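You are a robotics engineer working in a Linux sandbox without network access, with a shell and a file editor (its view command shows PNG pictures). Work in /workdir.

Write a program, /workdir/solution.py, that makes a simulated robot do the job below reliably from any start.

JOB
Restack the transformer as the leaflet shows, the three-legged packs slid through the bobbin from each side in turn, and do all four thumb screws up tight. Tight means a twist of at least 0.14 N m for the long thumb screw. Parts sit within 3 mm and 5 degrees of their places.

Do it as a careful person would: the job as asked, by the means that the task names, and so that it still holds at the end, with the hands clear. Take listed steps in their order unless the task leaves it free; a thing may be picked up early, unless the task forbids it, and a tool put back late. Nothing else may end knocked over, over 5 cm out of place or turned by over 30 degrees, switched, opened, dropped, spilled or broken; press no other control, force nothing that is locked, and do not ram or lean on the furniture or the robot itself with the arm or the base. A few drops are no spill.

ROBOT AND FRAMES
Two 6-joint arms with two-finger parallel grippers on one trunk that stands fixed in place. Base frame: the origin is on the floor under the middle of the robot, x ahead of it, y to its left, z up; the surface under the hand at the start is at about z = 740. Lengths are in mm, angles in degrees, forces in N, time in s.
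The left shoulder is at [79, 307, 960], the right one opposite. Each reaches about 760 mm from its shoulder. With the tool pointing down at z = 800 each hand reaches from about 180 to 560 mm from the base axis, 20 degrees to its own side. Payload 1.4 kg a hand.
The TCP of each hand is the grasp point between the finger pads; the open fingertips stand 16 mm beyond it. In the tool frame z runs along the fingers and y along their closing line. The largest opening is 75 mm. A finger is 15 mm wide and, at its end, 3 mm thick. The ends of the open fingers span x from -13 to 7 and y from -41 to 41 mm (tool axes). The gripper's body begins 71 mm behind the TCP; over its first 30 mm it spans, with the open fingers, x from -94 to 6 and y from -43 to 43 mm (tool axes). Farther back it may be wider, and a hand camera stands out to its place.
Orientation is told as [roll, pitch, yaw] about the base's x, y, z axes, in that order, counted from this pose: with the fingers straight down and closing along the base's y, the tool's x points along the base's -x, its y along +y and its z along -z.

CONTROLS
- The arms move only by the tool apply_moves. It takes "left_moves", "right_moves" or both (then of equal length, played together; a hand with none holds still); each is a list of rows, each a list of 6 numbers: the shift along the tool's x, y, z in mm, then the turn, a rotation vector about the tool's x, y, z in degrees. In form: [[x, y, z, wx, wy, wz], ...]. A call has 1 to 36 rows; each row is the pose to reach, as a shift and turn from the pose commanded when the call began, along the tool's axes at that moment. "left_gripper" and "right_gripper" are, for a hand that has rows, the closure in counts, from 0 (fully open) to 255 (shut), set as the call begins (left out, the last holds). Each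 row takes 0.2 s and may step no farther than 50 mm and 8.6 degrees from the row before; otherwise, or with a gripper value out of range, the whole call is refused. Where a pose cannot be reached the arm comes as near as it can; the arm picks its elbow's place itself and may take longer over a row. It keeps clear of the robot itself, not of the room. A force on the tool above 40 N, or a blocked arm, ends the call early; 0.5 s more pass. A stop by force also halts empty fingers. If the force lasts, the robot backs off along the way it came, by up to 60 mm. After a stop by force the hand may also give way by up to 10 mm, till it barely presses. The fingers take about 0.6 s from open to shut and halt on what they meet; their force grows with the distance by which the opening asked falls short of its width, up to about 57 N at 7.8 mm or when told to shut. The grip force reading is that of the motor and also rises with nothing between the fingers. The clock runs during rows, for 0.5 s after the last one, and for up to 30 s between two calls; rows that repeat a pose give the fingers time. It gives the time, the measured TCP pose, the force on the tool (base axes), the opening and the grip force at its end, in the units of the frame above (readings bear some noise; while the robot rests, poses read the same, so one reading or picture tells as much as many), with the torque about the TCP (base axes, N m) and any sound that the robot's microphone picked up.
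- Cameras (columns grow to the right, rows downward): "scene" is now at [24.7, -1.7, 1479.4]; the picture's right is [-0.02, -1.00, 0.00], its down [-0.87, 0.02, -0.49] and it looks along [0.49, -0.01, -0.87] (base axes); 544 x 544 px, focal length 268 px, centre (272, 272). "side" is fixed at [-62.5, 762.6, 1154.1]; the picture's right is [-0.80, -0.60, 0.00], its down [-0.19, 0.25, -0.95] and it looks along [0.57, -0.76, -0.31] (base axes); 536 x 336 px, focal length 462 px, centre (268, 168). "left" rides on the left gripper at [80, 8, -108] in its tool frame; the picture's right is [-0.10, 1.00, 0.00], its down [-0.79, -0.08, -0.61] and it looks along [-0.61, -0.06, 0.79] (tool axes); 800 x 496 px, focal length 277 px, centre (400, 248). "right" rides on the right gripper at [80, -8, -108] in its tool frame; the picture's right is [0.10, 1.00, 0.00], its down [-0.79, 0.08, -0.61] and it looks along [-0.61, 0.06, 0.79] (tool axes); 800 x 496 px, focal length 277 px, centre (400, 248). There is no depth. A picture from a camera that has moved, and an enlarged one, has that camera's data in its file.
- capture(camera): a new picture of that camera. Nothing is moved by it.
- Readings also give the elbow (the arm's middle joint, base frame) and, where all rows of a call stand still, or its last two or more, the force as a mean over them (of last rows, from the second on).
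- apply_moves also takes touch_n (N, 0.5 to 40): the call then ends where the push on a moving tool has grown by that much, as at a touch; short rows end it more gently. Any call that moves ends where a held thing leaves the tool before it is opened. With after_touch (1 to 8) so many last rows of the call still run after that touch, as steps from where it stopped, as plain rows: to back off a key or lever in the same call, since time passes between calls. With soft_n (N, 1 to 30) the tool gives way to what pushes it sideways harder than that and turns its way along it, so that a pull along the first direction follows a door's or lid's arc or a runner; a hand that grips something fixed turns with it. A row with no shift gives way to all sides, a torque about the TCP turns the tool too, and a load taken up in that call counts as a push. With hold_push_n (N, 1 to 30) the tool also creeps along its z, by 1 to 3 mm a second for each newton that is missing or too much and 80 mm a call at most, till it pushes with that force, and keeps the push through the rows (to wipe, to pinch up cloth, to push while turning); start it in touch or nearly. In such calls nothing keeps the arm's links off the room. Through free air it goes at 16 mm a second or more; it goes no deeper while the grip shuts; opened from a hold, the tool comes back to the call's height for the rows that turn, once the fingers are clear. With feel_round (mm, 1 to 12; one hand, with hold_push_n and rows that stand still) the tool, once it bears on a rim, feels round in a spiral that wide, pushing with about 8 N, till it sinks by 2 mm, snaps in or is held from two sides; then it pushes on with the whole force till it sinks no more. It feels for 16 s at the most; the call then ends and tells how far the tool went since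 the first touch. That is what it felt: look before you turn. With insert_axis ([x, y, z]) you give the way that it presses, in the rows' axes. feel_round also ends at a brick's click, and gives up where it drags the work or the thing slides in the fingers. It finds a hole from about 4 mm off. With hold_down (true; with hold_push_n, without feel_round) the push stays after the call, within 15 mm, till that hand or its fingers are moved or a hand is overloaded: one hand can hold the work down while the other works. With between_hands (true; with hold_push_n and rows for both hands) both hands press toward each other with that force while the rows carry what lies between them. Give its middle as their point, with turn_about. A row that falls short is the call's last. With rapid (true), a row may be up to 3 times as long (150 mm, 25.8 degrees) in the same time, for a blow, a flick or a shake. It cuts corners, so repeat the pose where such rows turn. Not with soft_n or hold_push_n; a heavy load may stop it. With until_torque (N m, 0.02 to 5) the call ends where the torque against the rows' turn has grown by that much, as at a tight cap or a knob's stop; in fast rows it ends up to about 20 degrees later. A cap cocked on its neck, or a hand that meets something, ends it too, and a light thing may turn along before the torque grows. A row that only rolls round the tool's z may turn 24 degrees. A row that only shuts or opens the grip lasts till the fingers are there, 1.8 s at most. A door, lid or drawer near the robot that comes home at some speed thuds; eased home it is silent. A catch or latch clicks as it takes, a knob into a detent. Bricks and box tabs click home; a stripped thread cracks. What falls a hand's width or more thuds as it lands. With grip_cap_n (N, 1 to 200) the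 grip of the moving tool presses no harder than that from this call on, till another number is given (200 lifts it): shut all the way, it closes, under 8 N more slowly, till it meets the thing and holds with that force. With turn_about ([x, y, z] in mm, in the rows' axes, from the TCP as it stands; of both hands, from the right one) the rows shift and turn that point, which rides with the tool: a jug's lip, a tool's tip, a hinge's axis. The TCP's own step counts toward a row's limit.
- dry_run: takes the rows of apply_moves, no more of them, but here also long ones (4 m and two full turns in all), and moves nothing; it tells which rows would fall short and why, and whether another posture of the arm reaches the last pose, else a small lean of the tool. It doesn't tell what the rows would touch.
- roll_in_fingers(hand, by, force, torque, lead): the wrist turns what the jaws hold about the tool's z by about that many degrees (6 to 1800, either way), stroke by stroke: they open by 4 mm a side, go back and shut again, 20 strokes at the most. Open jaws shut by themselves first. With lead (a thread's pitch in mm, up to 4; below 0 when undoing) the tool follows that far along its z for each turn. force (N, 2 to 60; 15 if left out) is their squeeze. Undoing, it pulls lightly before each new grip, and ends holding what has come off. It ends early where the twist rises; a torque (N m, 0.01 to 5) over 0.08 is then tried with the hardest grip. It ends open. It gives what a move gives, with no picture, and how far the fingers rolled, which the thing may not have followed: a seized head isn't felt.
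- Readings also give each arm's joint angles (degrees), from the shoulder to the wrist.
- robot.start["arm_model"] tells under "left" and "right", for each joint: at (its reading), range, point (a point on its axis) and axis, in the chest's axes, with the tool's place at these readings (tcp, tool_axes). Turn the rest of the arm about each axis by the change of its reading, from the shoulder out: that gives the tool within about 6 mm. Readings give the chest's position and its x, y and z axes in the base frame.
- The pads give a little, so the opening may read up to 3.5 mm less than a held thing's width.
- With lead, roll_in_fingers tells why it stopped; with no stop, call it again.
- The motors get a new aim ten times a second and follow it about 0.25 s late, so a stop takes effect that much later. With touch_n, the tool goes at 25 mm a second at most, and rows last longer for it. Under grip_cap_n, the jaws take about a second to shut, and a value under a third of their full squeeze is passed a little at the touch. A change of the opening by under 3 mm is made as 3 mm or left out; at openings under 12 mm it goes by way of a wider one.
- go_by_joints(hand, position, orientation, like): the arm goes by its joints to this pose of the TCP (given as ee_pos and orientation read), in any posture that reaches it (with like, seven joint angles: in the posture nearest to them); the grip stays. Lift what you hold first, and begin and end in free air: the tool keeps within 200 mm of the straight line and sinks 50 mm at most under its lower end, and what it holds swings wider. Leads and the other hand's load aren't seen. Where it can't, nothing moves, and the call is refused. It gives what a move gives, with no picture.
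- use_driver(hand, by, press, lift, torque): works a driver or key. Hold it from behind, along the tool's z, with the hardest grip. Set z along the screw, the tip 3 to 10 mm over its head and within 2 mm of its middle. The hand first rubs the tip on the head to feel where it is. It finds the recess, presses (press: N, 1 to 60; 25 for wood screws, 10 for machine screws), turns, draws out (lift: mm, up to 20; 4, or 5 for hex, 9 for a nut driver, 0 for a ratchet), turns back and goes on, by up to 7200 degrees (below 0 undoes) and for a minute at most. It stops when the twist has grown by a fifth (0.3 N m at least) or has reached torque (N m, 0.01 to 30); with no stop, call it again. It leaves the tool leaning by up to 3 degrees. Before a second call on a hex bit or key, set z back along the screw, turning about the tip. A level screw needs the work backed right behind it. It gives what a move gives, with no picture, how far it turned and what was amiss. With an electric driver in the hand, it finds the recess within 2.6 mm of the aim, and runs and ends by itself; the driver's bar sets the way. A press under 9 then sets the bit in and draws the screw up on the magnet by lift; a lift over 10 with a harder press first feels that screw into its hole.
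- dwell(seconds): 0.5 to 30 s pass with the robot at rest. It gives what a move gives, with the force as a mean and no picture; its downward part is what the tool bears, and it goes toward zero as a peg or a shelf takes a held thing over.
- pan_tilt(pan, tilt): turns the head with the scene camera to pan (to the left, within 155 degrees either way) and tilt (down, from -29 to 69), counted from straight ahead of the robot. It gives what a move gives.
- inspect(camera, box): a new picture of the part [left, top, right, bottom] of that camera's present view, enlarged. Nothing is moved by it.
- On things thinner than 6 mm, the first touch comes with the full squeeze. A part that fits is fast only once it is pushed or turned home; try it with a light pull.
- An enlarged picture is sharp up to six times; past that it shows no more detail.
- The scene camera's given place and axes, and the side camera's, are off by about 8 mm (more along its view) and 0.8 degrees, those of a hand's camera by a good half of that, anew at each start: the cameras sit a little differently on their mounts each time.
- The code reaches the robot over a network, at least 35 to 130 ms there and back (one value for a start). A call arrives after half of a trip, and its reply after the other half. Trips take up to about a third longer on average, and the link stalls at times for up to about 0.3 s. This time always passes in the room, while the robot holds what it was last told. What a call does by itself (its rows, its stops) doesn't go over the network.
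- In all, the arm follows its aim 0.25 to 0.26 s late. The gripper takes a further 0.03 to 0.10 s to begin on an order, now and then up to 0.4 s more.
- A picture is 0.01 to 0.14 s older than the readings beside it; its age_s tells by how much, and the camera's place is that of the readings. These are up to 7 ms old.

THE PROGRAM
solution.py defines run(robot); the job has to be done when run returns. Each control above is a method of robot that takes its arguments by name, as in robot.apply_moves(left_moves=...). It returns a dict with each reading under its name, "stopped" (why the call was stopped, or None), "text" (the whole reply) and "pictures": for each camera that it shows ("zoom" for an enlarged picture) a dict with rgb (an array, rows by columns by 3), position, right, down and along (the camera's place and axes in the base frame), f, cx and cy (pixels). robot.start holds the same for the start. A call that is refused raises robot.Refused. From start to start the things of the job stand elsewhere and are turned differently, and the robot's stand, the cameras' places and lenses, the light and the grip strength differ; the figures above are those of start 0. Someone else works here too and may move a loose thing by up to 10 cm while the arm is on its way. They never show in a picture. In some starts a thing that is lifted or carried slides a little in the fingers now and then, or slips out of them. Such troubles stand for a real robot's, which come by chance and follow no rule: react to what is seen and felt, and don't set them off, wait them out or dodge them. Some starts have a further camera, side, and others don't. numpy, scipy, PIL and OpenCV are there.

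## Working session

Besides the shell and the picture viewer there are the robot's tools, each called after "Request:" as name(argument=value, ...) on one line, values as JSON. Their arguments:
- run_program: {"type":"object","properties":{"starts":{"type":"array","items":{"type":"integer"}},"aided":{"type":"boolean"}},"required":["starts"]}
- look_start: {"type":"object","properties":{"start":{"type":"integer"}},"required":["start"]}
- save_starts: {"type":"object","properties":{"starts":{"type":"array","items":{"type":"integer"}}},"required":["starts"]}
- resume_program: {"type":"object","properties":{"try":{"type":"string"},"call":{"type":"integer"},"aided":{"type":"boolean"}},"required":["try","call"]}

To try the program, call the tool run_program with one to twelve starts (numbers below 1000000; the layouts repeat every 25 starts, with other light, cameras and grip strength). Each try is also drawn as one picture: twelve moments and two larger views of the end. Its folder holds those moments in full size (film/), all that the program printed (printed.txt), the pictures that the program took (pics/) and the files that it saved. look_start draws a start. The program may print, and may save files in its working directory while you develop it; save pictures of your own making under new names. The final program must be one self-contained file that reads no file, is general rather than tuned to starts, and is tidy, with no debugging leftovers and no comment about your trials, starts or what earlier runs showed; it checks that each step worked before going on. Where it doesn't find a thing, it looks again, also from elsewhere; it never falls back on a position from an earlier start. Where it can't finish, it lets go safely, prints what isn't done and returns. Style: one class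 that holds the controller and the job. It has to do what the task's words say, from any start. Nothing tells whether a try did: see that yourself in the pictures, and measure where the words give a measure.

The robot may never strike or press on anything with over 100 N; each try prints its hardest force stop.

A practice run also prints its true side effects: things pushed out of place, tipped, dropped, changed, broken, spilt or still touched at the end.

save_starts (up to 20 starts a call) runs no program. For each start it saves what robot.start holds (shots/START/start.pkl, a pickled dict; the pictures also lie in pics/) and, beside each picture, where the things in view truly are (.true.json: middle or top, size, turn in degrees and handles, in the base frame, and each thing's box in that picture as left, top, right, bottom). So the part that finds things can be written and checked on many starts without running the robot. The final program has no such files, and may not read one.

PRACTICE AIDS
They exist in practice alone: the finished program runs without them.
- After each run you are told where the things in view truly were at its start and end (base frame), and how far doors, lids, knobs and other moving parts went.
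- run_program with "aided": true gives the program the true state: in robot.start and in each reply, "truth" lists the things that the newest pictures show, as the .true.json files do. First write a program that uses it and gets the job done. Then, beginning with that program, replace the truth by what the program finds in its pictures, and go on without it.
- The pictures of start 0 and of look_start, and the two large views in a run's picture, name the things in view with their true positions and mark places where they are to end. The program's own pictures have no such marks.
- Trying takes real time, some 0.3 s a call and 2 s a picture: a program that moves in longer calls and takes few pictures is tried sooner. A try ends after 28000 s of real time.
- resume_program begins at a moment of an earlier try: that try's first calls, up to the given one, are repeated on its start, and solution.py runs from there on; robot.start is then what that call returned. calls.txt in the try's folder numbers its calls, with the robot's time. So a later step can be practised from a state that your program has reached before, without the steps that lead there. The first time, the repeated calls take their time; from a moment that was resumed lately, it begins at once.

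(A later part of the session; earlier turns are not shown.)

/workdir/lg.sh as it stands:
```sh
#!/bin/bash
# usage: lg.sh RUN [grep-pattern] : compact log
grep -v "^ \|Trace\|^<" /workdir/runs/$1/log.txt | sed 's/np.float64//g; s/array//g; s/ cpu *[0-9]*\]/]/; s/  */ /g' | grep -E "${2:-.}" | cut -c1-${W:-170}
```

```bash
cd /workdir; cat src/job3.py
```

```text
    # ------------------------------------------------------------ squaring the stack
    def square_stack(self):
        """Presses the packs from both sides till their faces are flush with the frame's."""
        options = []
        for hand in SIDE:
            world = self.surroundings()
            for pitch in range(-48, 1, 8):
                R = tool(0, pitch)[:3, :3]
                T = pose(R, [0, 0, -4 - ((FINGERTIP - PAD) @ R.T)[:, 2].min()] - R @ PAD)
                q = self.joints_for(hand, np.array([T, lifted(T, 55)]))
                if reserve(q).min() > 4 and self.room_at(hand, hand_bulk(70), T, world, 6) > 2:
                    options.append((strain(q).sum() + abs(pitch) / 40, hand, T))
        _, hand, T = min(options, key=lambda option: option[0])
        log('SQUARE', hand, self.joints_for(hand, T).round(), twist(T, ORIGIN))  #D
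        self.park(OTHER[hand])
        self.travel(hand, lifted(T, 55))
        self.jaws(hand, 70)
        self.sight_work(hand, 8)
        self.approach(hand, lifted(T, 40), (0, 0, 6), 1.5, tries=2)
        self.sight_work(hand, 3)
        self.approach(hand, T, (0, 0, 6), 0.7, tries=3)
        width = self.jaws(hand, 0, 8, grip_cap_n=25)
        log('  squeezed', width, self.reply[hand + "_grip_force"], truths([0, 0, 16], 36))  #D
        self.jaws(hand, 70, 3)
        self.glide(hand, lifted(T, 55), step=10)
        self.things, self.work = [t for t in self.things if not t["kind"]["rails"]], STACK
        view = self.sight_work(hand, 5)
        self.measure_placed(next(t for t in self.things if t["kind"] is BOBBIN), [view])

    # ------------------------------------------------------------ putting the screws in
    def post_watcher(self, hand, hole):
        """Sets the hand's camera where it sees over the hole, across the scene camera's line of sight."""
        other = OTHER[hand]
        points = np.array([(*hole[:2], z) for z in range(37, 100, 6)] + [(x, y, PLATE_Z + 1) for x in (-47, 47) for y in (-67, 67)])
        blockers = self.known_solids(self.held) + self.arm_solids(other, self.tool_pose(other)) + self.arm_solids(other, lifted(self.tool_pose(other), -25))
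        ahead = unit((hole - self.scene_pose[:3, 3])[:2])

        def cost(direction, q):
            return strain(q) + 1 / (1.02 - (unit(direction[:2]) @ ahead) ** 2) + 10 * (direction[2] + 0.62) ** 2

        T = self.viewpoint(hand, points, cost, (190, 240, 310), blockers, 35, (22, 30, 38, 48))
        if T is None:
            raise RuntimeError("the %s hand's camera can't get a view of the stack" % hand)
        log('  post', hand, (T @ self.mount(hand))[:3, 3].round(), self.joints_for(hand, T).round())  #D
        self.travel(hand, T, 25)

    def two_views(self, hand):
        """The work as the hand's camera and the scene camera see it."""
        view = self.picture("scene", np.array([(0, 0, 30.0)]))
        fit = self.fit_foot_on_board(view, [ORIGIN], 8)
        log('  scene', round(fit["match"], 2), fit["count"], twist(fit["T"], ORIGIN))  #D
        view["T"] = inv(fit["T"]) @ view["T"]
        return [self.sight_work(hand, 8), view]

    def fit_screw(self, thing, views, guesses, radius):
        """The screw's pose near the guesses, as the views show it, or None."""
        middle = guesses[len(guesses) // 2]
        views = [crop(view, move(middle, (0, 0, -25)), 55 + radius, self.known_solids(thing)) for view in views]
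        starts = [middle] + [T for first, second in (views, views[::-1]) for start in search(SCREW, guesses, first, radius, keep=3)
                             for T in search(SCREW, [start], second, radius, keep=1)]
        spread = (radius, radius, radius, 6, 6, 0.1)
        fit = max((refine(SCREW, T, views, spread, middle, (2.5, 1.6, 1.0, 0.6, 0.4, 0.3)) for T in starts), key=evidence)
        fit = polish(SCREW, fit, views, spread, middle)
        log('  screw', round(fit["match"], 2), fit["count"], move(fit["T"], (0, 0, -60)), rotvec(fit["T"] @ inv(pose(turn("z", bearing(fit["T"][:3, 0])))))[:2], 'centre', move(fit["T"], (0, 0, -27)), truths(move(fit["T"], (0, 0, -27)), 14))  #D
        return fit["T"] if fit["match"] > 0.45 and fit["count"] > 40 else None

    def bracket_hole(self, goal, views):
        """How far from the screw's goal the bracket's hole is seen; a bracket that is gone counts as loose again."""
        (bracket,), screws = ([t for t in self.placed(kind) if t["goal"][1, 3] * goal[1, 3] > 0] for kind in (BRACKET, SCREW))
        if not (self.measure_placed(bracket, views, 3) or screws or self.measure_placed(bracket, self.two_views(OTHER[self.held["hand"]]), 6)):
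            bracket["placed"] = False
            raise RuntimeError("a bracket doesn't lie in its place")
        holes = move(bracket["T"], [(x, 0, 0) for x in (HOLE_X, -HOLE_X)]) - goal[:3, 3]
        return min(holes * [1, 1, 0], key=np.linalg.norm)

    def toward_arm(self, inward, across=0.0):
        """A level shift toward the holding arm's shoulder, and across that."""
        return turn("z", self.joints(self.held["hand"])[0]) @ [-inward, across, 0]

    def hover(self, goal):
        """Brings the held screw to rest just over the bracket's hole, a little short of it, since the arm slides outward where it presses."""
        tolerance = (0.8, 0.8, 1.8)
        for _ in range(7):
            hole = self.bracket_hole(goal, self.sight_load(8))
            aim = shifted(goal, hole * max(0.5, 1 - 1 / (np.linalg.norm(hole) + 0.1)) + self.toward_arm(0.7) + [0, 0, 22.5])
            self.retreat = lifted(aim, 8) @ inv(self.held["grip"])
            if self.is_at(aim, tolerance):
                return True
            near = self.is_at(aim, (5, 5, 14))
            self.bring(aim if near else lifted(aim, 8), self.side_step((goal[0, 3], 0, 0)), tolerance if near else 2.5)
        return False

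    def lower_screw(self, goal):
        """Lowers the screw in short moves, swaying where it sticks; tells whether it got deep enough to drop by itself."""
        def height():
            return self.pose_of(self.held)[2, 3] - goal[2, 3]

        start, sways = self.pose_of(self.held), [(0.7, 0), (2.2, 0), (1.5, 1.4), (1.5, -1.4), (0, 0)]
        self.carry(lifted(start, 16.3 - height()), step=1.5)
        self.is_at(lifted(start, 16.3 - start[2, 3] + goal[2, 3]), 1)  #D
        while sways and height() > 4:
            before = height()
            self.carry(shifted(goal, self.toward_arm(*sways[0]) + [0, 0, before - 3.8]), step=1.3)
            log('  lower', sways[0], round(before, 1), round(height(), 1), move(self.pose_of(self.held), (0, 0, -60)))  #D
            if height() > before - 1.6:
                if height() < 9:
                    break
                sways.pop(0)
                self.sight_load(3)
        return height() < 10

    def put_screw(self, goal):
        """Lowers the held screw into its hole and lets it drop; from the hole's rim it is lifted and aimed anew."""
        thing, hand = self.held, self.held["hand"]
        self.travel(hand, lifted(goal, 46) @ inv(thing["grip"]), 12)
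        self.post_watcher(OTHER[hand], goal[:3, 3])
        for _ in range(5):
            if self.hover(goal) and self.lower_screw(goal):
                break
            self.carry(lifted(self.pose_of(thing), goal[2, 3] + 25 - self.pose_of(thing)[2, 3]), step=3)
        else:
            raise RuntimeError("a screw doesn't go into its hole")
        self.bracket_hole(goal, self.two_views(OTHER[hand]))
        self.let_go()
        views = self.two_views(OTHER[hand])
        T = self.fit_screw(thing, views, [pose(None, (*goal[:2, 3], z)) for z in (60, 68, 76)], 8)
        for view in views:  #D
            keep(self, view, 'left')  #D
        if T is None or np.linalg.norm(move(T, (0, 0, STACK_Z - T[2, 3]))[:2] - goal[:2, 3]) > 3:
            raise RuntimeError("a screw doesn't stand in its hole")
        thing.update(placed=True, goal=goal, T=pose(None, (*goal[:2, 3], T[2, 3])), tightened=0)

    # ------------------------------------------------------------ doing up the screws
    def head_grip(self, head, yaw, pitch):
        """The tool's pose with the pads on a standing screw's head."""
        R = tool(yaw, pitch)[:3, :3]
        return pose(R, head + [0, 0, -3 - ((FINGERTIP - PAD) @ R.T)[:, 2].min()] - R @ PAD)

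    def plan_strokes(self, thing, above):
        """The hand, its lean and the headings between which it can turn the screw, and go the same way above it."""
        world, best = self.surroundings(without=thing), None
        head, yaws = np.r_[thing["goal"][:2, 3], SEATED_Z], np.arange(170, -171, -5.0)
        for hand in SIDE:
            for pitch in (-15, -24, -33, -42):
                poses = np.array([self.head_grip(head, yaw, pitch) for yaw in yaws])
                able = np.minimum(reserve(self.joints_for(hand, poses)), reserve(self.joints_for(hand, lifted(poses, above - SEATED_Z)))) > 7
                run = []
                for yaw, T, ok in zip(yaws, poses, able):
                    run = run + [yaw] if ok and self.room_at(hand, hand_bulk(OPEN_ON_HEAD), T, world, 4) > 2 else []
                    merit = min(len(run), 40) * 5 + 1.5 * pitch
                    if len(run) > 6 and (best is None or merit > best[0]):
                        best = merit, hand, pitch, run
        if best is None:
            raise RuntimeError("no hand can turn a screw")
        return best[1], best[2], best[3][0], best[3][-1]

    def set_course(self, thing):
        """Goes through a stroke above the screw, noting at a few headings where the hand truly is; ends with the fingers round the head."""
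        above = max(t["T"][2, 3] for t in self.placed(SCREW)) + 15
        hand, pitch, start, end = self.plan_strokes(thing, above + 6)
        yaws = np.linspace(end, start, 2 + int((start - end) / 70))
        course = {"hand": hand, "pitch": pitch, "axis": thing["goal"][:2, 3], "start": start, "end": end, "yaws": yaws, "fixes": []}
        log('COURSE', hand, pitch, start, end, course["axis"])  #D
        self.park(OTHER[hand])
        self.travel(hand, self.head_grip(np.r_[course["axis"], above + 6], end, pitch), 12)
        self.jaws(hand, OPEN_ON_HEAD, grip_cap_n=200)
        self.sight_work(hand, 8)
        for earlier, yaw in zip(np.r_[end, yaws], yaws):
            self.circle(course, above, earlier, yaw)
            self.sight_head(hand, thing)
            course["fixes"].append(twist(self.fix[hand], ORIGIN))
        self.approach(hand, self.head_grip(np.r_[course["axis"], thing["T"][2, 3]], start, pitch), (0, 0, 8), 1.5, tries=3)
        return course

    def course_joints(self, course, height, yaw):
        """The joints for a grip on the head at that height and heading; the hand's correction becomes the one seen there."""
        if course["fixes"]:
            yaws = course["yaws"][:len(course["fixes"])]
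            self.fix[course["hand"]] = twisted(ORIGIN, np.array([np.interp(yaw, yaws, column) for column in np.transpose(course["fixes"])]))
        return self.joints_for(course["hand"], self.head_grip(np.r_[course["axis"], height], yaw, course["pitch"]))

    def circle(self, course, height, start, end, sink=0.0, **options):
        """Turns the hand about the screw's axis, easing in and out; the wrist, which follows more slowly than the arm, is led ahead."""
        hand, n = course["hand"], int(abs(end - start) / 11) + 2
        done = np.cumsum(np.r_[0, 0.5, np.ones(n - 2), 0.5]) / (n - 1)
        arm, wrist = (np.array([self.course_joints(course, height - sink * share, start + share * (end - start))
                                for share in np.interp(np.arange(1, n + 2) - lag, np.arange(n + 1), done)]) for lag in (0.45, 0.0))
        if not self.follow(hand, np.c_[arm[:, :3], wrist[:, 3:]], rapid=True, **options):
            raise RuntimeError("the %s arm was stopped: %s" % (hand, self.reply["stopped"]))
        tell(self, course, height - sink, end, 'circle')  #D
        if np.linalg.norm(move(self.tool_pose(hand), PAD)[:2] - course["axis"]) > 8:
            raise RuntimeError("the %s hand doesn't keep to a screw's axis" % hand)

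    def sight_head(self, hand, thing):
        """Measures, with the hand's camera, how high a screw stands in its hole."""
        view = self.sight_work(hand, 5)
        axis = thing["goal"][:2, 3]
        views = [crop(view, np.r_[axis, 55], 45, self.known_solids(thing))]
        fits = [refine(SCREW, pose(None, (*axis, z)), views, (0.6, 0.6, 4, 0.7, 0.7, 0.1), None, (1.6, 1.0, 0.6, 0.4, 0.3))
                for z in np.arange(SEATED_Z, max(thing["T"][2, 3], DROPPED_Z) + 4, 1.5)]
        fit = max(fits, key=evidence)
        log('  head', round(fit["match"], 2), fit["count"], fit["T"][:3, 3], truths(np.r_[axis, 30], 14))  #D
        keep(self, view, 'head')  #D
        if fit["match"] < 0.35:
            raise RuntimeError("a screw's head doesn't show in its place")
        thing["T"] = pose(None, (*axis, fit["T"][2, 3]))
        return fit["T"][2, 3]

    def run_down(self, course, thing):
        """Turns the screw with a light grip till its collar is on the bracket; one that doesn't sink is gripped harder and pushed."""
        hand, start, end = course["hand"], course["start"], course["end"]
        height, gain, stalls = thing["T"][2, 3], THREAD * (start - end) / 360, 0
        while height > SEATED_Z + (1.0 if stalls else 0.3):
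            if stalls > 4:
                raise RuntimeError("a screw doesn't go down")
            push = min(6.0, height - SEATED_Z) if stalls or height > DROPPED_Z + 1.5 else 0.0
            strokes = 2 if push else min(int((height - SEATED_Z) / gain) + 1, int(1.2 / gain) + 1)
            for level in height - gain * np.arange(strokes):
                self.circle(course, level, start, end, gain + push, **closure(hand, HEAD_WIDTH - (6 if push else 2.5)))
                if push:
                    self.jaws(hand, OPEN_ON_HEAD, 2)
                self.circle(course, level - gain, end, start, **closure(hand, OPEN_ON_HEAD))
            fix, before, height = self.fix[hand], height, self.sight_head(hand, thing)
            stalls = stalls + 1 if before - height < 0.35 * strokes * gain else 0
            if np.linalg.norm((twist(self.fix[hand], fix))[:2]) > 4:
                raise RuntimeError("the foot has shifted")

    def twist_felt(self, course):
        """The torque on the hand about the screw's axis, the joints' friction included."""
        hand = course["hand"]
        lever = self.tool_pose(hand)[:2, 3] - course["axis"]
        force = self.reply[hand + "_wrist_force"]
        return self.reply[hand + "_torque"][2] + (lever[0] * force[1] - lever[1] * force[0]) / 1000

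    def tighten(self, course, thing):
        """Turns the screw on in short steps, with the hardest grip, till the aimed twist has been felt twice."""
        hand, start, height = course["hand"], course["start"], thing["T"][2, 3]
        steps = [(yaw, yaw - 11) for yaw in np.arange(start, course["end"] + 10, -11)]
        idle = []
        for yaw, onward in steps[:5]:
            self.circle(course, height, yaw, onward)
            idle.append(self.twist_felt(course))
        felt = 0
        for _ in range(int(540 / (11 * len(steps))) + 1):
            self.circle(course, height, onward, start)
            self.jaws(hand, 0, 4)
            if not self.has_width(hand, HEAD_WIDTH):
                raise RuntimeError("the fingers miss a screw's head")
            for yaw, onward in steps:
                self.circle(course, height, yaw, onward)
                felt += self.twist_felt(course) - np.mean(idle) > AIMED_TWIST
                if felt == 2:
                    break
            log('  TWIST', np.round(idle, 2), round(self.twist_felt(course), 2), felt)  #D
            self.jaws(hand, OPEN_ON_HEAD, 3)
            if felt == 2:
                return
        raise RuntimeError("a screw doesn't get tight")

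    def do_up(self, thing):
        """Runs a screw down and tightens it."""
        course = self.set_course(thing)
        self.run_down(course, thing)
        self.tighten(course, thing)
        if self.sight_head(course["hand"], thing) > SEATED_Z + 1.2:
            raise RuntimeError("a screw is stiff before its collar is down")
        self.withdraw(course["hand"], 22)
        thing["tightened"] += 1

    # ------------------------------------------------------------ the job
    def next_step(self):
        """The leaflet's first step that isn't done; the packs of a squared stack are no longer listed one by one."""
        for step in leaflet_steps():
            if not (self.work is STACK and step["kind"]["rails"]):
                if not any(np.allclose(t["goal"][:3, 3], step["poses"][0, :3, 3]) for t in self.placed(step["kind"])):
                    return step
        return None

    def progress(self):
        packs = E_PACK["count"] + I_PACK["count"] + 1 if self.work is STACK else 0
        return self.ready + packs + sum(t["placed"] + t.get("tightened", 0) for t in self.things)

    def advance(self):
        """Does the next piece of the work; tells whether there was one. Each screw is tightened once more when all are tight."""
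        step = self.next_step()
        if not self.ready:
            self.set_up()
        elif step is None:
            screw = min(self.placed(SCREW), key=lambda t: (t["tightened"], t.get("tries", 0), -t["T"][2, 3]))
            if screw["tightened"] == 2:
                return False
            screw["tries"] = screw.get("tries", 0) + 1
            self.do_up(screw)
        elif step["kind"] is BRACKET and self.work is not STACK:
            self.square_stack()
        else:
            self.do_step(step)
        return True

    def left_to_do(self):
        step = self.next_step()
        if step is None:
            return "%d thumb screws are not known to be tight" % sum(not t["tightened"] for t in self.placed(SCREW))
        return "the next %s and all that follows it are not in place" % step["kind"]["name"]

    def stand_clear(self):
        """Lets go of what is still held, as low as it can, and takes both hands out of the way."""
        for act in (self.back_off, self.put_away, lambda: self.park("left"), lambda: self.park("right")):
            try:
                act()
            except self.mishaps as mishap:
                print("While standing clear:", mishap)

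    def do_job(self):
        """Works through the leaflet; after a mishap it looks round and takes up the first thing that isn't done."""
        trouble, best, idle = None, 0, 0
        while idle < 12:
            try:
                if trouble:
                    self.recover()
                trouble = None
                if not self.advance():
                    break
            except self.mishaps as mishap:
                log('TROUBLE', mishap, truths(), '' if isinstance(mishap, RuntimeError) else traceback.format_exc())  #D
                trouble = str(mishap)
            if self.progress() > best:  #D
                checkpoint(self, 'p%d' % self.progress())  #D
            best, idle = max(best, self.progress()), 0 if self.progress() > best else idle + 1
        else:
            print("Not done: %s (%s)." % (self.left_to_do(), trouble or "no grip on it worked"))
        self.stand_clear()
```

```bash
cd /workdir; cat src/devtail.py; cat off.py dev.py t12.py sub.py
```

```text
# ---- development only
import time, pickle, traceback, os
np.set_printoptions(precision=2, suppress=True, linewidth=200)
_LOG = open('log.txt', 'w')
_T0 = time.time()
_S = {'calls': 0, 'clock': 0.0, 'truth': {}, 'kept': 0}
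BUDGET, TROUBLES = 1e9, 1000
_RUN = {'troubles': 0}
class Enough(Exception):
    pass
def log(*a):
    if a and isinstance(a[0], str) and a[0] == 'TROUBLE':
        _RUN['troubles'] += 1
    print('[%4d c%4d t%4d cpu%4d]' % (time.time() - _T0, _S['calls'], _S['clock'], time.process_time()), *a, file=_LOG, flush=True)
def keep(job, view, tag, **extra):
    _S['kept'] += 1
    d = {k: v for k, v in view.items() if k != 'cache'}
    d['rgb'] = cv2.imencode('.jpg', view['rgb'], [cv2.IMWRITE_JPEG_QUALITY, 96])[1]
    d.update(extra, tag=tag, call=_S['calls'], tools={h: job.tool_pose(h) for h in SIDE}, mounts={h: job.mount(h) for h in SIDE},
             things=[dict(_flat(t), T=job.pose_of(t)) for t in job.things], held=None if job.held is None else _flat(job.held), truth=_S.get('last_truth'), foot=_S.get('foot'),
             reply={k: v for k, v in job.reply.items() if k not in ('pictures', 'text', 'arm_model', 'truth')})
    with open('views.pkl', 'ab') as f:
        pickle.dump(d, f)
def trace(job, hand, T, attempt):
    with open('trace.txt', 'a') as f:
        print(_S['calls'], int(hand == 'left'), attempt, *np.r_[job.joints_for(hand, T), job.joints(hand), inverse(hand, job.command[hand]), twist(T, job.tool_pose(hand))].round(3), file=f)
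def _flat(t):
    return dict(t, kind=[k is t['kind'] for k in KINDS].index(True))
class Counted:
    def __init__(self, robot):
        self._r, self.start, self.Refused = robot, robot.start, robot.Refused
        for t in robot.start.get('truth', []):
            if 'board' in t['name']:
                _S['foot'] = np.array([t['centre'][0] + 10, t['centre'][1], 774.0])
    def __getattr__(self, name):
        f = getattr(self._r, name)
        def call(**k):
            if time.time() - _RUN.setdefault('t0', time.time()) > BUDGET or _RUN['troubles'] > TROUBLES:
                raise Enough()
            _S['calls'] += 1
            r = f(**k)
            if 'first' not in _RUN:
                _RUN.update(first=1, t0=time.time())
            _S['clock'] = r.get('clock', _S['clock'])
            if r.get('truth'):
                _S['last_truth'] = r['truth']
            for line in r.get('text', '').split('\n'):
                if any(w in line.lower() for w in ('sound', 'heard', 'thud', 'click', 'crack')):
                    log('SOUND', line[:200])
            return r
        return call
def truths(near=None, radius=60):
    out = []
    for t in _S.get('last_truth') or []:
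        p = np.array(t['centre']) - _S.get('foot', 0)
        if 'board' not in t['name'] and (near is None or np.linalg.norm(p - near) < radius):
            out.append('%s %d %d %d y%d t%d' % (t['name'][:4], *p, t.get('yaw') or 0, t.get('tilt') or 0))
    return out
def tell(job, c, z, yaw, tag):
    r, hand = job.reply, c['hand']
    head = np.r_[c['axis'], z]
    T = job.head_grip(head, yaw, c['pitch'])
    truth = _S.get('last_truth') or []
    t = [(x['centre'][2], x['yaw']) for x in truth if 'long' in x['name'] and np.linalg.norm(np.array(x['centre'][:2]) - _S['foot'][:2] - head[:2]) < 20]
    f = [(x['centre'][:2], x['yaw']) for x in truth if 'foot' in x['name']]
    log('   ' + tag, round(yaw), 'ax %.2f' % job.twist_felt(c), 'o', r[hand + '_opening'], r[hand + '_grip_force'], 'miss', twist(job.tool_pose(hand), T).round(1), t, f)
def checkpoint(job, name):
    d = {k: v for k, v in job.__dict__.items() if k not in ('robot', 'things', 'held', 'rails', 'work', 'mishaps')}
    d['squared'] = job.work is STACK
    d['reply'] = {k: v for k, v in job.reply.items() if k not in ('pictures',)}
    d['lenses'] = {c: dict(v, rgb=v['rgb'].shape) for c, v in job.lenses.items()}
    d['things'] = [_flat(t) for t in job.things]
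    d['held'] = None if job.held is None else [t is job.held for t in job.things].index(True)
    d['rails'] = [([k['rails'] is m for k in KINDS].index(True), T) for m, T in job.rails]
    pickle.dump((d, dict(_S)), open('state_%04d_%s.pkl' % (_S['calls'], name), 'wb'))
    log('CHECKPOINT', name)
def restore(robot, path):
    d, s = pickle.load(open(path, 'rb'))
    job = Restacker.__new__(Restacker)
    job.__dict__.update(d)
    _S.update(s)
    job.robot = robot
    job.__dict__.setdefault('board', ORIGIN)
    job.__dict__.setdefault('retreat', None)
    job.__dict__.setdefault('ghosts', [])
    job.__dict__.setdefault('ready', True)
    job.mishaps = (RuntimeError, ValueError) + ((robot.Refused,) if robot else ())
    job.lenses = {c: dict(v, rgb=np.zeros(v['rgb'], np.uint8)) for c, v in d['lenses'].items()}
    job.things = [dict(t, kind=KINDS[t['kind']]) for t in d['things']]
    job.work = FOOT
    if d.get('squared'):
        job.work, job.things = STACK, [t for t in job.things if not t['kind']['rails']]
    job.held = None if d['held'] is None else job.things[d['held']]
    job.rails = [(KINDS[k]['rails'], T) for k, T in d['rails']]
    return job
def run(robot):
    robot = Counted(robot)
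    try:
        job = restore(robot, RESUME) if RESUME else Restacker(robot)
        main(job)
    except Exception:
        log(traceback.format_exc())
        print(traceback.format_exc()[-400:])
# offline helper: loads the built program's definitions and a saved state
import os,sys
os.chdir('/workdir/tmp')
exec(open('/workdir/dev.py').read())
for _f in ('job','job2','job3'):
    pass
exec(compile(''.join(open(f'/workdir/src/{f}.py').read() for f in ('job','job2','job3','devtail') if os.path.exists(f'/workdir/src/{f}.py')),'jobs','exec'))
_LOG=sys.stdout
def keep(*a,**k): pass
def trace(*a,**k): pass
def state(run,name):
    return restore(None,glob.glob(f'/workdir/runs/{run}/state_*{name}.pkl')[0])
import sys,pickle,os,time,glob
for _f in ('kin','vis','parts','arm'):
    if os.path.exists(f'/workdir/src/{_f}.py'): exec(compile(open(f'/workdir/src/{_f}.py').read(),_f,'exec'))
from PIL import Image
np.set_printoptions(precision=2,suppress=True,linewidth=200)
def load(run):
    D=pickle.load(open(f'/workdir/runs/{run}/data.pkl','rb'))
    for d in D: d['pic']['rgb']=cv2.imdecode(d['pic']['rgb'],1)
    return D
def show(ims,cols=2,scale=1.0,out='/workdir/tmp/a.png'):
    ims=[cv2.resize(i,None,fx=scale,fy=scale,interpolation=cv2.INTER_AREA if scale<1 else cv2.INTER_CUBIC) for i in ims]
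    ims=[np.dstack([i]*3) if i.ndim==2 else i for i in ims]
    w=max(i.shape[1] for i in ims);h=max(i.shape[0] for i in ims)
    m=np.zeros((h*((len(ims)+cols-1)//cols),w*cols,3),np.uint8)
    for k,i in enumerate(ims): m[(k//cols)*h:(k//cols)*h+i.shape[0],(k%cols)*w:(k%cols)*w+i.shape[1]]=i
    Image.fromarray(m).save(out)
def draw(view,items,img=None,others=(),gain=1.0):
    img=(255*(view['rgb']/255.)**(1/gain)).astype(np.uint8) if img is None else img
    for k,(m,T) in enumerate(items):
        E=seen_edges(m,T,view)
        for u,v in project(view,move(T,E[:,:3]))[0]:
            cv2.circle(img,(int(u*16),int(v*16)),14,[(0,255,0),(255,0,255),(0,255,255),(255,0,0)][k%4],-1,cv2.LINE_AA,4)
    return img
def ortho(view,T,x,y,res=10,grid=0):
    u,v=np.meshgrid(np.arange(x[0],x[1],1/res),np.arange(y[1],y[0],-1/res))
    img=sample(view['rgb'],project(view,move(T,np.dstack([u,v,0*u])))[0])
    if grid:
        for a in np.arange(np.ceil(x[0]/grid)*grid,x[1],grid):
            for b in np.arange(np.ceil(y[0]/grid)*grid,y[1],grid):
                cv2.circle(img,(int(round((a-x[0])*res)),int(round((y[1]-b)*res))),2 if a==0 or b==0 else 1,(0,255,0) if a%10==0 and b%10==0 else (255,0,255),-1)
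    return img
def fit_shape(build,par,free,groups,spread,reaches=(1.2,0.8,0.5,0.3,0.3),others=()):
    """groups: list of [views,T]"""
    par=dict(par)
    for reach in reaches:
        M=build(**par); Ms=[build(**{**par,k:par[k]+1e-4}) for k in free]
        H=np.eye(len(free))*0.05; g=np.zeros(len(free)); ms=[]
        for G in groups:
            f=refine(M,G[1],G[0],spread,reaches=(reach,reach)); G[1]=T=f['T']; ms.append(f['match'])
            Js=[];ys=[];ws=[]
            for v in G[0]:
                E=seen_edges(M,T,v); Es=[seen_edges(m,T,v) for m in Ms]
                if not len(E) or any(len(e)!=len(E) for e in Es): continue
                P,uv,n,depth=edge_geometry(v,T,E); sc=v['f']/depth
                off,firm=edge_offsets(v,uv,n,max(reach*np.median(sc),1.5))
                lat=np.c_[n,-((uv-v['c'])*n).sum(1)/v['f']]@v['T'][:3,:3].T
                J=np.c_[lat,np.radians(np.cross(P-T[:3,3],lat)),np.array([np.clip(((move(T,e[:,:3])-P)*lat).sum(1)/1e-4,-3,3) for e in Es]).T]
                y=off/sc; Js.append(J);ys.append(y);ws.append(firm*E[:,12]/(1+(y/(0.5*reach))**2)**2)
            if not Js: continue
            J=np.vstack(Js);y=np.concatenate(ys);w=np.concatenate(ws)
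            A=J.T@(J*w[:,None]);b=J.T@(w*y);A[:6,:6]+=np.diag(0.1/np.array(spread)**2)
            K=A[6:,:6]@np.linalg.inv(A[:6,:6]); H+=A[6:,6:]-K@A[:6,6:]; g+=b[6:]-K@b[:6]
        d=np.linalg.solve(H,g)
        for k,x in zip(free,d): par[k]+=x
    print({k:round(float(par[k]),2) for k in free},'match',np.round(np.mean(ms),3))
    return par
def views(run,tag=None):
    out=[]
    with open(f'/workdir/runs/{run}/views.pkl','rb') as f:
        while True:
            try: d=pickle.load(f)
            except EOFError: break
            d['n']=len(out); out.append(d)
    out=[d for d in out if tag is None or d['tag'].startswith(tag)]
    for d in out: d['rgb']=cv2.imdecode(d['rgb'],1); d['cache']={}
    return out
import sys
exec(open('/workdir/dev.py').read())
run=sys.argv[1]; calls=[int(a) for a in sys.argv[3:]]; tag=sys.argv[2]
V=[v for v in views(run,tag) if v['call'] in calls]
ims=[]
for v in V:
    v=dict(v); img=(255*(v['rgb']/255.)**(1/1.4)).astype(np.uint8)
    if os.environ.get('D','1')=='1':
        items=[(FOOT if any(t["kind"] in (1,2) for t in v["things"]) else STACK,ORIGIN)]+[(KINDS[t['kind']],t['T']) for t in v['things'] if np.linalg.norm(t['T'][:3,3]-(v['T'][:3,3]+170*v['T'][:3,2]))<160]
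        for k,(m,T) in enumerate(items):
            o=[s for j,(m2,T2) in enumerate(items) if j!=k for s in moved_solids(T2,m2['solids'])]
            E=seen_edges(m,T,dict(v,cover=v['cover']+o))
            for a,b in project(v,move(T,E[:,:3]))[0]:
                cv2.circle(img,(int(a*16),int(b*16)),14,[(0,255,0),(255,0,255),(0,255,255),(255,0,0)][k%4],-1,cv2.LINE_AA,4)
    cv2.putText(img,'%s %d'%(v['tag'],v['call']),(5,20),0,0.6,(255,255,0),2)
    ims.append(img)
show(ims,2,float(os.environ.get('S',1)))
def sub(path, a, b):
    s = open('/workdir/src/' + path).read()
    assert s.count(a) == 1, (path, s.count(a), a)
    open('/workdir/src/' + path, 'w').write(s.replace(a, b))
def between_marks(path, a, b, new):
    s = open('/workdir/src/' + path).read()
    i = s.index(a)
    j = s.index(b, i) if b else len(s)
    open('/workdir/src/' + path, 'w').write(s[:i] + new + s[j:])
```

```bash
cd /workdir; for n in 1 4 6 7 8; do echo == $n; W=120 ./lg.sh 031_start$n "foot" | head -8; done; for n in 0 2 3 5 9 10 11; do echo == $n;  W=100 ./lg.sh 031_start$n "foot " | head -2; tail -1 runs/031_start$n/log.txt | cut -c1-100; grep -c . runs/031_start$n/calls.txt; done
```

```text
== 1
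[ 20 c 7 t 8] foot [ 422.77 -124.84 774. ] 0.40983182411076424
[ 23 c 8 t 8] foot [422.7 -37.44 774. ] 0.381889081409041
[ 31 c 11 t 10] foot [ 423.85 -124.83 774. ] 0.4136536398052589
[ 35 c 12 t 10] foot [421.46 -33.03 774. ] 0.4298079434469662
[ 41 c 15 t 12] foot [ 421.49 -126.21 774. ] 0.43621874021462775
[ 44 c 16 t 12] foot [421.8 -37.12 774. ] 0.41928526213033884
[ 44 c 16 t 12] TROUBLE the transformer's foot was not found ['woun 261 6 779 y18 t0', 'stra 315 185 763 y-90 t0', 'thre
[ 53 c 19 t 14] foot [ 423.74 -126.08 774. ] 0.4159145797847989
== 4
[ 15 c 7 t 6] foot [411. 1.83 774. ] 0.42569778560535004
[ 18 c 8 t 6] foot [411.03 88.28 774. ] 0.4228408932233385
[ 24 c 11 t 8] foot [410.92 0.39 774. ] 0.44600281341084014
[ 27 c 12 t 8] foot [405.86 86.01 774. ] 0.4415867888095357
[ 33 c 15 t 10] foot [412.35 4.02 774. ] 0.4589588567488203
[ 36 c 16 t 10] foot [408.41 90.36 774. ] 0.45650314362901756
[ 36 c 16 t 10] TROUBLE the transformer's foot was not found ['woun 310 20 779 y-50 t0', 'stra 315 285 763 y-90 t0', 'th
[ 41 c 19 t 12] foot [411. 1.69 774. ] 0.4291858948525359
== 6
[ 21 c 7 t 9] foot [393.55 40.55 774. ] 0.44695399206839975
[ 22 c 8 t 9] foot [393.69 129.58 774. ] 0.42998161013696523
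[ 27 c 11 t 10] foot [395.31 32.86 774. ] 0.42931552279687996
[ 29 c 12 t 10] foot [390.9 122.07 774. ] 0.4447321769116651
[ 35 c 15 t 12] foot [398.6 45.18 774. ] 0.4466056461857138
[ 37 c 16 t 12] foot [395.64 136.66 774. ] 0.4250665730117038
[ 37 c 16 t 12] TROUBLE the transformer's foot was not found ['woun 318 151 779 y92 t0', 'stra 315 335 763 y-90 t0', 'th
[ 42 c 19 t 14] foot [397.07 38.45 774. ] 0.4514214778118099
== 7
[ 15 c 7 t 6] foot [497.83 46.61 774. ] 0.39696525816171585
[ 18 c 8 t 6] foot [488.95 129.14 774. ] 0.4196433398218744
[ 25 c 11 t 8] foot [498.01 40.32 774. ] 0.41696606374386413
[ 27 c 12 t 8] foot [493.91 124.36 774. ] 0.40220166791664874
[ 33 c 15 t 10] foot [497.09 49.35 774. ] 0.43289193756907957
[ 36 c 16 t 10] foot [493.05 134.29 774. ] 0.41283240828784257
[ 36 c 16 t 10] TROUBLE the transformer's foot was not found ['woun 35 104 5 y-85 t0', 'stra -95 255 -11 y-90 t0', 'thre
[ 43 c 19 t 12] foot [497.46 46.5 774. ] 0.38678967921456764
== 8
[ 15 c 7 t 6] foot [418.19 -8.97 774. ] 0.4215542286820375
[ 18 c 8 t 6] foot [414. 79.18 774. ] 0.4175630935868472
[ 24 c 11 t 9] foot [416.65 -10.94 774. ] 0.4356069644062039
[ 26 c 12 t 9] foot [414.51 76.89 774. ] 0.42779180727094535
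[ 33 c 15 t 11] foot [422.28 -10.7 774. ] 0.43382363762958775
[ 35 c 16 t 11] foot [416.46 81.71 774. ] 0.4581209014980183
[ 35 c 16 t 11] TROUBLE the transformer's foot was not found ['woun 82 127 5 y-8 t0', 'stra -95 255 -11 y-90 t0', 'thre 
[ 41 c 19 t 13] foot [418.77 -10.18 774. ] 0.4264063931454859
== 0
[ 15 c 7 t 6] foot [496.49 -8.48 774. ] 0.790327512304442
[ 967 c 270 t 398] foot 0.52 215 [ 0.33 -0.36 -0. 0. 0. -0.01]
[3728 c 775 t1110 cpu 214] END 12
775
== 2
[ 15 c 7 t 6] foot [494.24 -1.2 774. ] 0.8159794537009417
[ 982 c 270 t 417] foot 0.65 182 [ 0.41 0.45 0.01 0. 0. -0.01]

917
== 3
[ 16 c 7 t 6] foot [519.51 -1.51 774. ] 0.44287005660239637
[ 19 c 8 t 6] foot [519.46 77.74 774. ] 0.7995690959532883

767
== 5
[ 18 c 7 t 8] foot [395.43 110.37 774. ] 0.426381708717614
[ 21 c 8 t 8] foot [392.03 194.66 774. ] 0.4304642474084166
[2617 c 654 t1109 cpu 252] END 15
654
== 9
[ 18 c 7 t 9] foot [379.56 81.38 774. ] 0.4288799074271144
[ 20 c 8 t 9] foot [376.25 161.53 774. ] 0.4272543351217303

233
== 10
[ 15 c 7 t 6] foot [395.6 -93.1 774. ] 0.3201111909008864
[ 17 c 8 t 6] foot [395.71 -14.71 774. ] 0.4949161123298894

350
== 11
[ 20 c 7 t 8] foot [449.5 -58.07 774. ] 0.7939045869313149
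[1177 c 358 t 511] foot 0.54 317 [ 0.18 -0.03 0.02 -0.01 -0.01 -0.04]

442
```

```bash
cd /workdir; for n in 9 10 11; do echo == $n; W=130 ./lg.sh 031_start$n "TROUBLE|STEP|ASIDE|CHECK" | sed 's/\[.thum.*//; s/\[.[a-z][a-z][a-z][a-z] .*//'; done
```

```text
== 9
[ 237 c 49 t 96] CHECKPOINT p1
[ 237 c 49 t 96] STEP bobbin left 0.1 [-102.03 2.93 5.9 0.15 -0.7 29.88] [-31. 20. 123. 34. 82. -61.] [-25. 36. 95. 42. 86. -24.]
[ 317 c 72 t 123] CHECKPOINT p2
[ 361 c 81 t 147] TROUBLE no hand can take a straight pack 
[ 426 c 100 t 179] TROUBLE no hand can take a straight pack 
[ 485 c 119 t 210] TROUBLE no hand can take a straight pack 
[ 539 c 138 t 240] TROUBLE no hand can take a straight pack 
[ 588 c 157 t 271] TROUBLE no hand can take a straight pack 
[ 640 c 176 t 303] TROUBLE no hand can take a straight pack 
[ 689 c 195 t 336] TROUBLE no hand can take a straight pack 
[ 739 c 214 t 370] TROUBLE no hand can take a straight pack 
[ 786 c 233 t 402] TROUBLE no hand can take a straight pack 
== 10
[ 232 c 53 t 93] CHECKPOINT p1
[ 232 c 53 t 93] STEP bobbin right 1.1 [ 98.82 19.86 2.69 -0.4 -0.14 102.21] [30. 51. 73. 34. 99. 16.] [ 28. 36. 95. 40. 69. -59.]
[ 308 c 76 t 125] CHECKPOINT p2
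[ 308 c 76 t 125] STEP straight pack left 1.2 [ 10.33 255.49 -11.25 -2.65 -0.33 -0.08] [-15. 36. 105. 36. 109. 74.] [-44. 56. 64. 
[ 416 c 111 t 175] CHECKPOINT p3
[ 416 c 111 t 175] STEP three-legged pack right 0.9 [ 10.25 -165.95 -11.77 0.95 0.84 -179.68] [ 16. 39. 102. 43. 89. -75.] [ 36. 4
[ 525 c 146 t 224] CHECKPOINT p4
[ 525 c 146 t 224] STEP straight pack right 0.5 [ -95.58 -255.16 -10.15 -4.84 -0.13 0.08] [ -7. 19. 133. 31. 101. 82.] [ 34. 44. 8
[ 589 c 167 t 256] CHECKPOINT p5
[ 589 c 167 t 256] STEP three-legged pack left 1.4 [-95.27 165.84 -10.35 0.44 0.04 -0.07] [-35. 25. 123. 23. 106. 52.] [-44. 55. 6
[ 678 c 199 t 301] CHECKPOINT p6
[ 678 c 199 t 301] STEP straight pack right 2.1 [ 10.7 -255.88 -12.45 5.89 -0.54 0.37] [ -1. 36. 105. 43. 81. -92.] [ 38. 50. 72. 
[ 734 c 219 t 332] CHECKPOINT p7
[ 734 c 219 t 332] STEP three-legged pack right 0.8 [ -95.19 -165.72 -10.64 0.25 0.14 -179.98] [ 21. 22. 129. 31. 89. -69.] [ 36. 
[ 834 c 252 t 373] CHECKPOINT p8
[ 889 c 254 t 407] TROUBLE no hand can take a straight pack 
[ 962 c 266 t 445] TROUBLE no hand can take a straight pack 
[1038 c 278 t 482] TROUBLE no hand can take a straight pack 
[1105 c 290 t 518] TROUBLE no hand can take a straight pack 
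[1174 c 302 t 554] TROUBLE no hand can take a straight pack 
[1243 c 314 t 589] TROUBLE no hand can take a straight pack 
[1313 c 326 t 625] TROUBLE no hand can take a straight pack 
[1385 c 338 t 662] TROUBLE no hand can take a straight pack 
[1458 c 350 t 700] TROUBLE no hand can take a straight pack 
== 11
[ 196 c 45 t 89] CHECKPOINT p1
[ 196 c 45 t 89] STEP bobbin right 0.9 [104.53 -22.37 0.67 -0.28 -0.52 36.54] [ 28. 56. 62. 31. 88. -11.] [ 40. 41. 87. 28. 107. 3
[ 261 c 68 t 116] CHECKPOINT p2
[ 261 c 68 t 116] STEP straight pack left 1.2 [-94.35 255.93 -12.27 -4.89 -0.15 -0.18] [ -9. 24. 124. 29. 109. 82.] [-37. 58. 59. 
[ 343 c 94 t 153] CHECKPOINT p3
[ 343 c 94 t 153] STEP three-legged pack right 1.2 [ -94.88 -165.94 -11.4 0.33 0.22 -179.96] [ 24. 24. 123. 25. 82. -68.] [ 37. 53
[ 443 c 125 t 195] CHECKPOINT p4
[ 444 c 125 t 195] STEP straight pack right 0.8 [ 11.14 -255.85 -12.52 5.27 0.56 -0.08] [ 6. 40. 97. 39. 81. -86.] [ 38. 54. 64. 5
[ 529 c 153 t 230] CHECKPOINT p5
[ 529 c 153 t 230] STEP three-legged pack left 1.6 [-94.92 165.95 -11.14 0.54 -0. -0.07] [-20. 26. 123. 22. 116. 69.] [-34. 51. 72
[ 616 c 185 t 274] CHECKPOINT p6
[ 617 c 185 t 274] STEP straight pack left 1.4 [ 10.61 255.6 -11.6 -3.01 0.33 0.08] [ -6. 43. 93. 43. 110. 84.] [-36. 56. 60. 55. 
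[ 677 c 208 t 304] CHECKPOINT p7
[ 677 c 208 t 304] STEP three-legged pack right 1.2 [ 10.35 -165.97 -12.01 0.99 0.16 -179.81] [ 15. 40. 97. 34. 74. -77.] [ 35. 47
[ 790 c 240 t 349] CHECKPOINT p8
[ 790 c 240 t 349] STEP straight pack right 0.8 [ -95.72 -255.15 -10.04 -4.36 -0.12 0.06] [ 4. 21. 128. 27. 101. 91.] [ 37. 52. 64
[ 848 c 259 t 379] CHECKPOINT p9
[ 848 c 259 t 379] STEP three-legged pack left 1.6 [ 10.75 166.04 -12.12 0.36 -0.43 -0.13] [-18. 45. 89. 40. 109. 72.] [-36. 55. 6
[ 978 c 291 t 421] CHECKPOINT p10
[1020 c 303 t 443] CHECKPOINT p11
[1020 c 303 t 443] STEP bracket right 1.1 [ 102.78 -363.78 -20.23 0.22 0.24 -14.75] [-7. 46. 89. 15. 94. 4.] [ 43. 44. 78. 33. 109
[1103 c 329 t 477] CHECKPOINT p12
[1104 c 329 t 477] STEP bracket left 1.4 [ 16.77 385.31 -21.28 -17.08 -14.26 -117.69] [ 8. 40. 98. 29. 79. -51.] [-46. 46. 78. 29.
[1139 c 339 t 493] TROUBLE a pose is out of the left arm's reach 
[1178 c 358 t 511] STEP bracket right 1.3 [-112.24 90.54 -21.89 1.99 0.36 150.57] [ 53. 51. 76. 48. 101. 79.] [33. 46. 72. 48. 97.
[1281 c 384 t 545] CHECKPOINT p13
[1283 c 384 t 545] STEP thumb screw right 0.8 [ -20.62 -335.94 -12.48 62.84 63.36 -72.66] [-17. 39. 102. 36. 85. 70.] [ 27. 31. 13
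[1418 c 419 t 594] CHECKPOINT p14
[1419 c 419 t 594] STEP thumb screw right 5.9 [-181.62 -286.34 -23.97 -110.62 48.55 89.45] [ 38. 18. 165. -10. 121. -98.] [ 32. 26
[1433 c 421 t 607] TROUBLE the right arm was stopped: None 
[1450 c 433 t 613] STEP thumb screw right 5.9 [-181.58 -286.18 -23.87 -110.56 48.89 89.09] [ 38. 18. 165. -10. 121. -97.] [ 31. 26
[1462 c 437 t 624] TROUBLE the right arm was stopped: None 
[1463 c 439 t 625] TROUBLE the right arm was stopped: None 
[1463 c 441 t 626] TROUBLE the right arm was stopped: None 
[1465 c 443 t 626] TROUBLE the right arm was stopped: None 
[1466 c 445 t 627] TROUBLE the right arm was stopped: None 
[1467 c 447 t 628] TROUBLE the right arm was stopped: None 
[1468 c 449 t 629] TROUBLE the right arm was stopped: None 
```

```bash
cd /workdir; W=150 ./lg.sh 031_start9 | sed -n 1,60p
```

```text
[ 18 c 7 t 9] foot [379.56 81.38 774. ] 0.4288799074271144
[ 20 c 8 t 9] foot [376.25 161.53 774. ] 0.4272543351217303
[ 26 c 11 t 10] foot [377.96 78.61 774. ] 0.8099811153535584
[ 39 c 19 t 10] survey 0.7445919749931252 [-0.3 -0. 0.36 -0.52 0.21 -0.12]
[ 41 c 19 t 10] found bobbin 1.0 [-102.03 2.93 5.9 0.15 -0.7 29.88]
[ 45 c 19 t 10] found three-legged pack 0.88 [ 10. -165.71 -11.27 0.75 0.41 -179.9 ]
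[ 45 c 19 t 10] found three-legged pack 0.87 [ -94.23 -165.99 -13.23 0.84 0.68 -179.87]
[ 45 c 19 t 10] found three-legged pack 0.8 [ 10.91 166.49 -12.82 -0.47 -0.43 -0.26]
[ 45 c 19 t 10] found three-legged pack 0.8 [-94.38 166.63 -12.81 -1.35 -0.73 -0.46]
[ 51 c 19 t 10] found straight pack 0.87 [-94.56 255.85 -11.86 -6.31 0.24 0.08]
[ 51 c 19 t 10] found straight pack 0.86 [ 10.76 255.91 -11.99 -4.57 0.37 0.28]
[ 51 c 19 t 10] found straight pack 0.8 [ 9.85 -255.41 -11.02 -0.8 -0.35 0.17]
[ 51 c 19 t 10] found straight pack 0.8 [ -95.43 -255.28 -10.18 -0.04 -0.13 0.09]
[ 52 c 19 t 10] found bracket 0.83 [ -64.42 367.26 -21.05 0.17 -0.16 -120.03]
[ 52 c 19 t 10] found bracket 0.73 [ 101.11 -389.08 -23.53 4.8 -15.26 55.14]
[ 56 c 19 t 10] found thumb screw 0.78 [-162.69 -219.82 -12.57 -115.53 10.94 127.38]
[ 56 c 19 t 10] found thumb screw 0.67 [ -47.55 -324.72 -13.88 -116. 9.23 128.46]
[ 56 c 19 t 10] found thumb screw 0.53 [34.19 22.38 -0.13 3.48 81.42 -4.35]
[ 87 c 22 t 34] left fingers 0.79 [-0.29 3.99 1.67 -0.23 -0.23 0.45]
[ 91 c 24 t 35] left fingers 0.79 [-0.29 4. 1.62 -0.24 -0.25 0.47]
[ 94 c 25 t 35] left sight 0.79 [24.19 16.37 -1.45 0.55 1.66 0.92] [-31. 23. 95. 52. 88. -9.]
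[ 104 c 27 t 39] left sight 0.77 [-2.95 0.19 0.62 -0. 0.47 -0.33] [ 3. 54. 65. 75. 131. 2.]
[ 112 c 29 t 41] left sight 0.79 [-1.61 -0.3 -0.89 0.07 -0.15 -0.1 ] [ 4. 26. 123. 13. 128. -47.]
[ 130 c 31 t 50] left sight 0.79 [ 1. -2.33 0.92 -0.6 -0.46 -0.28] [-48. 48. 76. 79. 71. 102.]
[ 142 c 33 t 54] left sight 0.76 [ 0.05 -1.8 -0.05 -0.1 0.24 0.25] [-56. 33. 112. 25. 50. 33.]
[ 166 c 37 t 66] right fingers 0.76 [ 0.24 -4.02 -2.07 0.08 -0.38 -0.16]
[ 171 c 39 t 68] right fingers 0.83 [ 0.27 -4.04 -2.15 0.08 -0.38 -0.21]
[ 175 c 40 t 68] right sight 0.8 [ 2.22 6.71 1.66 -1.65 -2.15 3.38] [50. 43. 65. 46. 86. -8.]
[ 185 c 42 t 72] right sight 0.77 [-0.98 -0.54 -0.91 -0.03 -0.15 -0.22] [ 47. 20. 125. -6. 95. 107.]
[ 191 c 44 t 75] right sight 0.82 [-1.44 -0.11 -0.24 0.35 0.47 0.23] [37. 61. 46. 64. 78. 84.]
[ 209 c 46 t 83] right sight 0.81 [ 0.5 0.6 3.19 0. -0.4 -0.19] [ 62. 33. 103. 17. 97. -110.]
[ 228 c 48 t 91] right sight 0.79 [-0.61 -1.29 -0.92 0.03 0.44 0.1 ] [ 57. 39. 83. 39. 118. 110.]
[ 237 c 49 t 96] CHECKPOINT p1
[ 237 c 49 t 96] options [(0.1)]
[ 237 c 49 t 96] STEP bobbin left 0.1 [-102.03 2.93 5.9 0.15 -0.7 29.88] [-31. 20. 123. 34. 82. -61.] [-25. 36. 95. 42. 86. -24.]
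[ 247 c 52 t 100] fixture 0.73 341 [ 0.14 -2.07 -0.37 -0.08 -0.02 -0.05]
[ 247 c 52 t 100] look bobbin 0.99 275 [ 0.24 0.56 -1.72 -0.51 0.5 -0.16]
[ 254 c 54 t 102] look bobbin 0.97 274 [-0.23 0.15 -0.18 -0.12 0.38 0.04]
[ 257 c 55 t 104] at pick [-0.61 0.58 -0.59 0.27 -0.15 0.3 ]
[ 263 c 56 t 106] gripped 32.2 16.9
[ 270 c 58 t 108] grip 0.73 274 [-0.62 -0.06 0.22 0.07 -0.15 0.05]
[ 279 c 60 t 110] work left 0.78 324 [ 1.71 0.91 -0.56 -0.21 0.01 0.4 ]
[ 279 c 60 t 110] again 0.78 324 [ 0. 0. -0. -0. -0. 0.]
[ 279 c 60 t 110] grip 0.7 274 [ 0.1 -0. -0.09 -0. 0.05 -0.02]
[ 286 c 62 t 112] work left 0.77 308 [-1.68 -2.05 -0.17 0.03 0.11 -0.5 ]
[ 286 c 62 t 112] again 0.77 313 [-0.01 -0. 0.01 -0. 0.02 -0.02]
[ 286 c 62 t 112] grip 0.7 274 [ 0.07 -0.01 0.02 -0. 0.11 -0. ]
[ 286 c 62 t 112] at [-0.11 1.95 -1.35 -0.19 0.43 0.35] [0.34 2.12 1.53] ['woun 0 2 32 y-90 t1']
[ 301 c 66 t 118] work left 0.77 306 [ 0.4 0.71 -0.05 0.08 -0.05 0.11]
[ 301 c 66 t 118] grip 0.69 274 [ 0. 0.01 -0.05 -0.01 0.13 0.01]
[ 301 c 66 t 118] at [ 0.04 -0.37 0.91 0.24 0.02 -0.13] [0.08 0.5 0.97] ['woun 0 0 31 y-90 t0']
[ 309 c 69 t 120] work left 0.76 299 [-0.24 -0.13 0.06 -0.04 -0.07 0.07]
[ 309 c 69 t 120] grip 0.7 260 [ 0.05 0. 0.07 0. 0.15 -0. ]
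[ 309 c 69 t 120] at [ 0.48 -0.11 1.43 -0.22 -0.06 0.09] [0.52 0.22 1.49] ['woun 0 0 19 y-90 t0']
[ 316 c 72 t 123] work left 0.76 316 [ 1.01 -0.85 1.07 -0.16 -0.19 -0.12]
[ 316 c 72 t 123] again 0.76 316 [ 0. 0.01 -0. -0.01 -0.01 -0.01]
[ 316 c 72 t 123] TRUTH ['woun 1 0 17 y-90 t0']
[ 317 c 72 t 123] placed bobbin 0.68 259 [ 0.62 -0.15 0.19]
[ 317 c 72 t 123] CHECKPOINT p2
[ 317 c 72 t 123] options []
```

```bash
cd /workdir; W=170 ./lg.sh 031_start11 | awk '/c 419/,0' | head -30; sed -n '419,425p' runs/031_start11/calls.txt | cut -c1-300
```

```text
[1417 c 419 t 594] work left 0.64 238 [-0.02 0.03 0.09 -0.03 -0.12 0.02]
[1417 c 419 t 594] screw 0.62 136 [ 27.55 -19.14 -1.34] [3.02 0.52] centre [ 27.85 -20.88 31.61] []
[1418 c 419 t 594] CHECKPOINT p14
[1419 c 419 t 594] options [(5.9)]
[1419 c 419 t 594] STEP thumb screw right 5.9 [-181.62 -286.34 -23.97 -110.62 48.55 89.45] [ 38. 18. 165. -10. 121. -98.] [ 32. 26. 139. -59. 63. -12.]
[1433 c 421 t 607] STOP None .0 degrees)
right joints allow a turn about the tool's z of: [240.0, 0.0]
chest position: [-0.1, 0.0, 959.9]
chest axes: [[1.0, 0.0, 0.0], [0.0, 1.0, 0.0], [0.0, 0.0, 1.0]]
head pan, tilt: [0.0, 58.1]
[1433 c 421 t 607] TROUBLE the right arm was stopped: None ['woun 460 -20 791 y90 t0', 'stra 459 2 778 y-90 t0', 'thre 460 -25 778 y-90 t0', 'stra 460 -42 802 y90 t0', 't
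[1433 c 422 t 607] REFUSED resume
[1448 c 433 t 613] foot 0.5 273 [ 0.19 -0.2 0. -0. -0. -0.03]
[1448 c 433 t 613] refit thumb screw 1.0 0.65 [ 0.04 0.17 0.1 -0.13 -0.14 -0.33]
[1448 c 433 t 613] refit thumb screw 0.71 0.59 [-0.35 0.04 0.17 -0.4 0.01 -0.54]
[1448 c 433 t 613] refit thumb screw 1.0 0.52 [ 0.17 0.14 -0.14 0.8 -0.35 0.64]
[1450 c 433 t 613] options [(5.9)]
[1450 c 433 t 613] STEP thumb screw right 5.9 [-181.58 -286.18 -23.87 -110.56 48.89 89.09] [ 38. 18. 165. -10. 121. -97.] [ 31. 26. 139. -59. 63. -12.]
[1459 c 435 t 623] STOP None .0 degrees)
right joints allow a turn about the tool's z of: [240.0, 0.0]
chest position: [-0.1, 0.0, 959.9]
chest axes: [[1.0, 0.0, 0.0], [0.0, 1.0, 0.0], [0.0, 0.0, 1.0]]
head pan, tilt: [0.0, 58.1]
[1460 c 436 t 623] fixture 0.8 34 [-2.44 1. -0.57 0.01 -0. 0.01]
[1460 c 436 t 623] look thumb screw 0.59 140 [ 0.41 -1.02 -0.46 1.78 1.79 1.14]
[1462 c 437 t 624] STOP None .0 degrees)
right joints allow a turn about the tool's z of: [240.0, 0.0]
chest position: [-0.1, 0.0, 959.9]
chest axes: [[1.0, 0.0, 0.0], [0.0, 1.0, 0.0], [0.0, 0.0, 1.0]]
head pan, tilt: [0.0, 58.1]
419 595.2 s inspect
420 602.2 s apply_moves
421 607.2 s apply_moves
422 608.5 s apply_moves
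423 609.2 s go_by_joints
424 613.9 s apply_moves
425 614.0 s inspect
```

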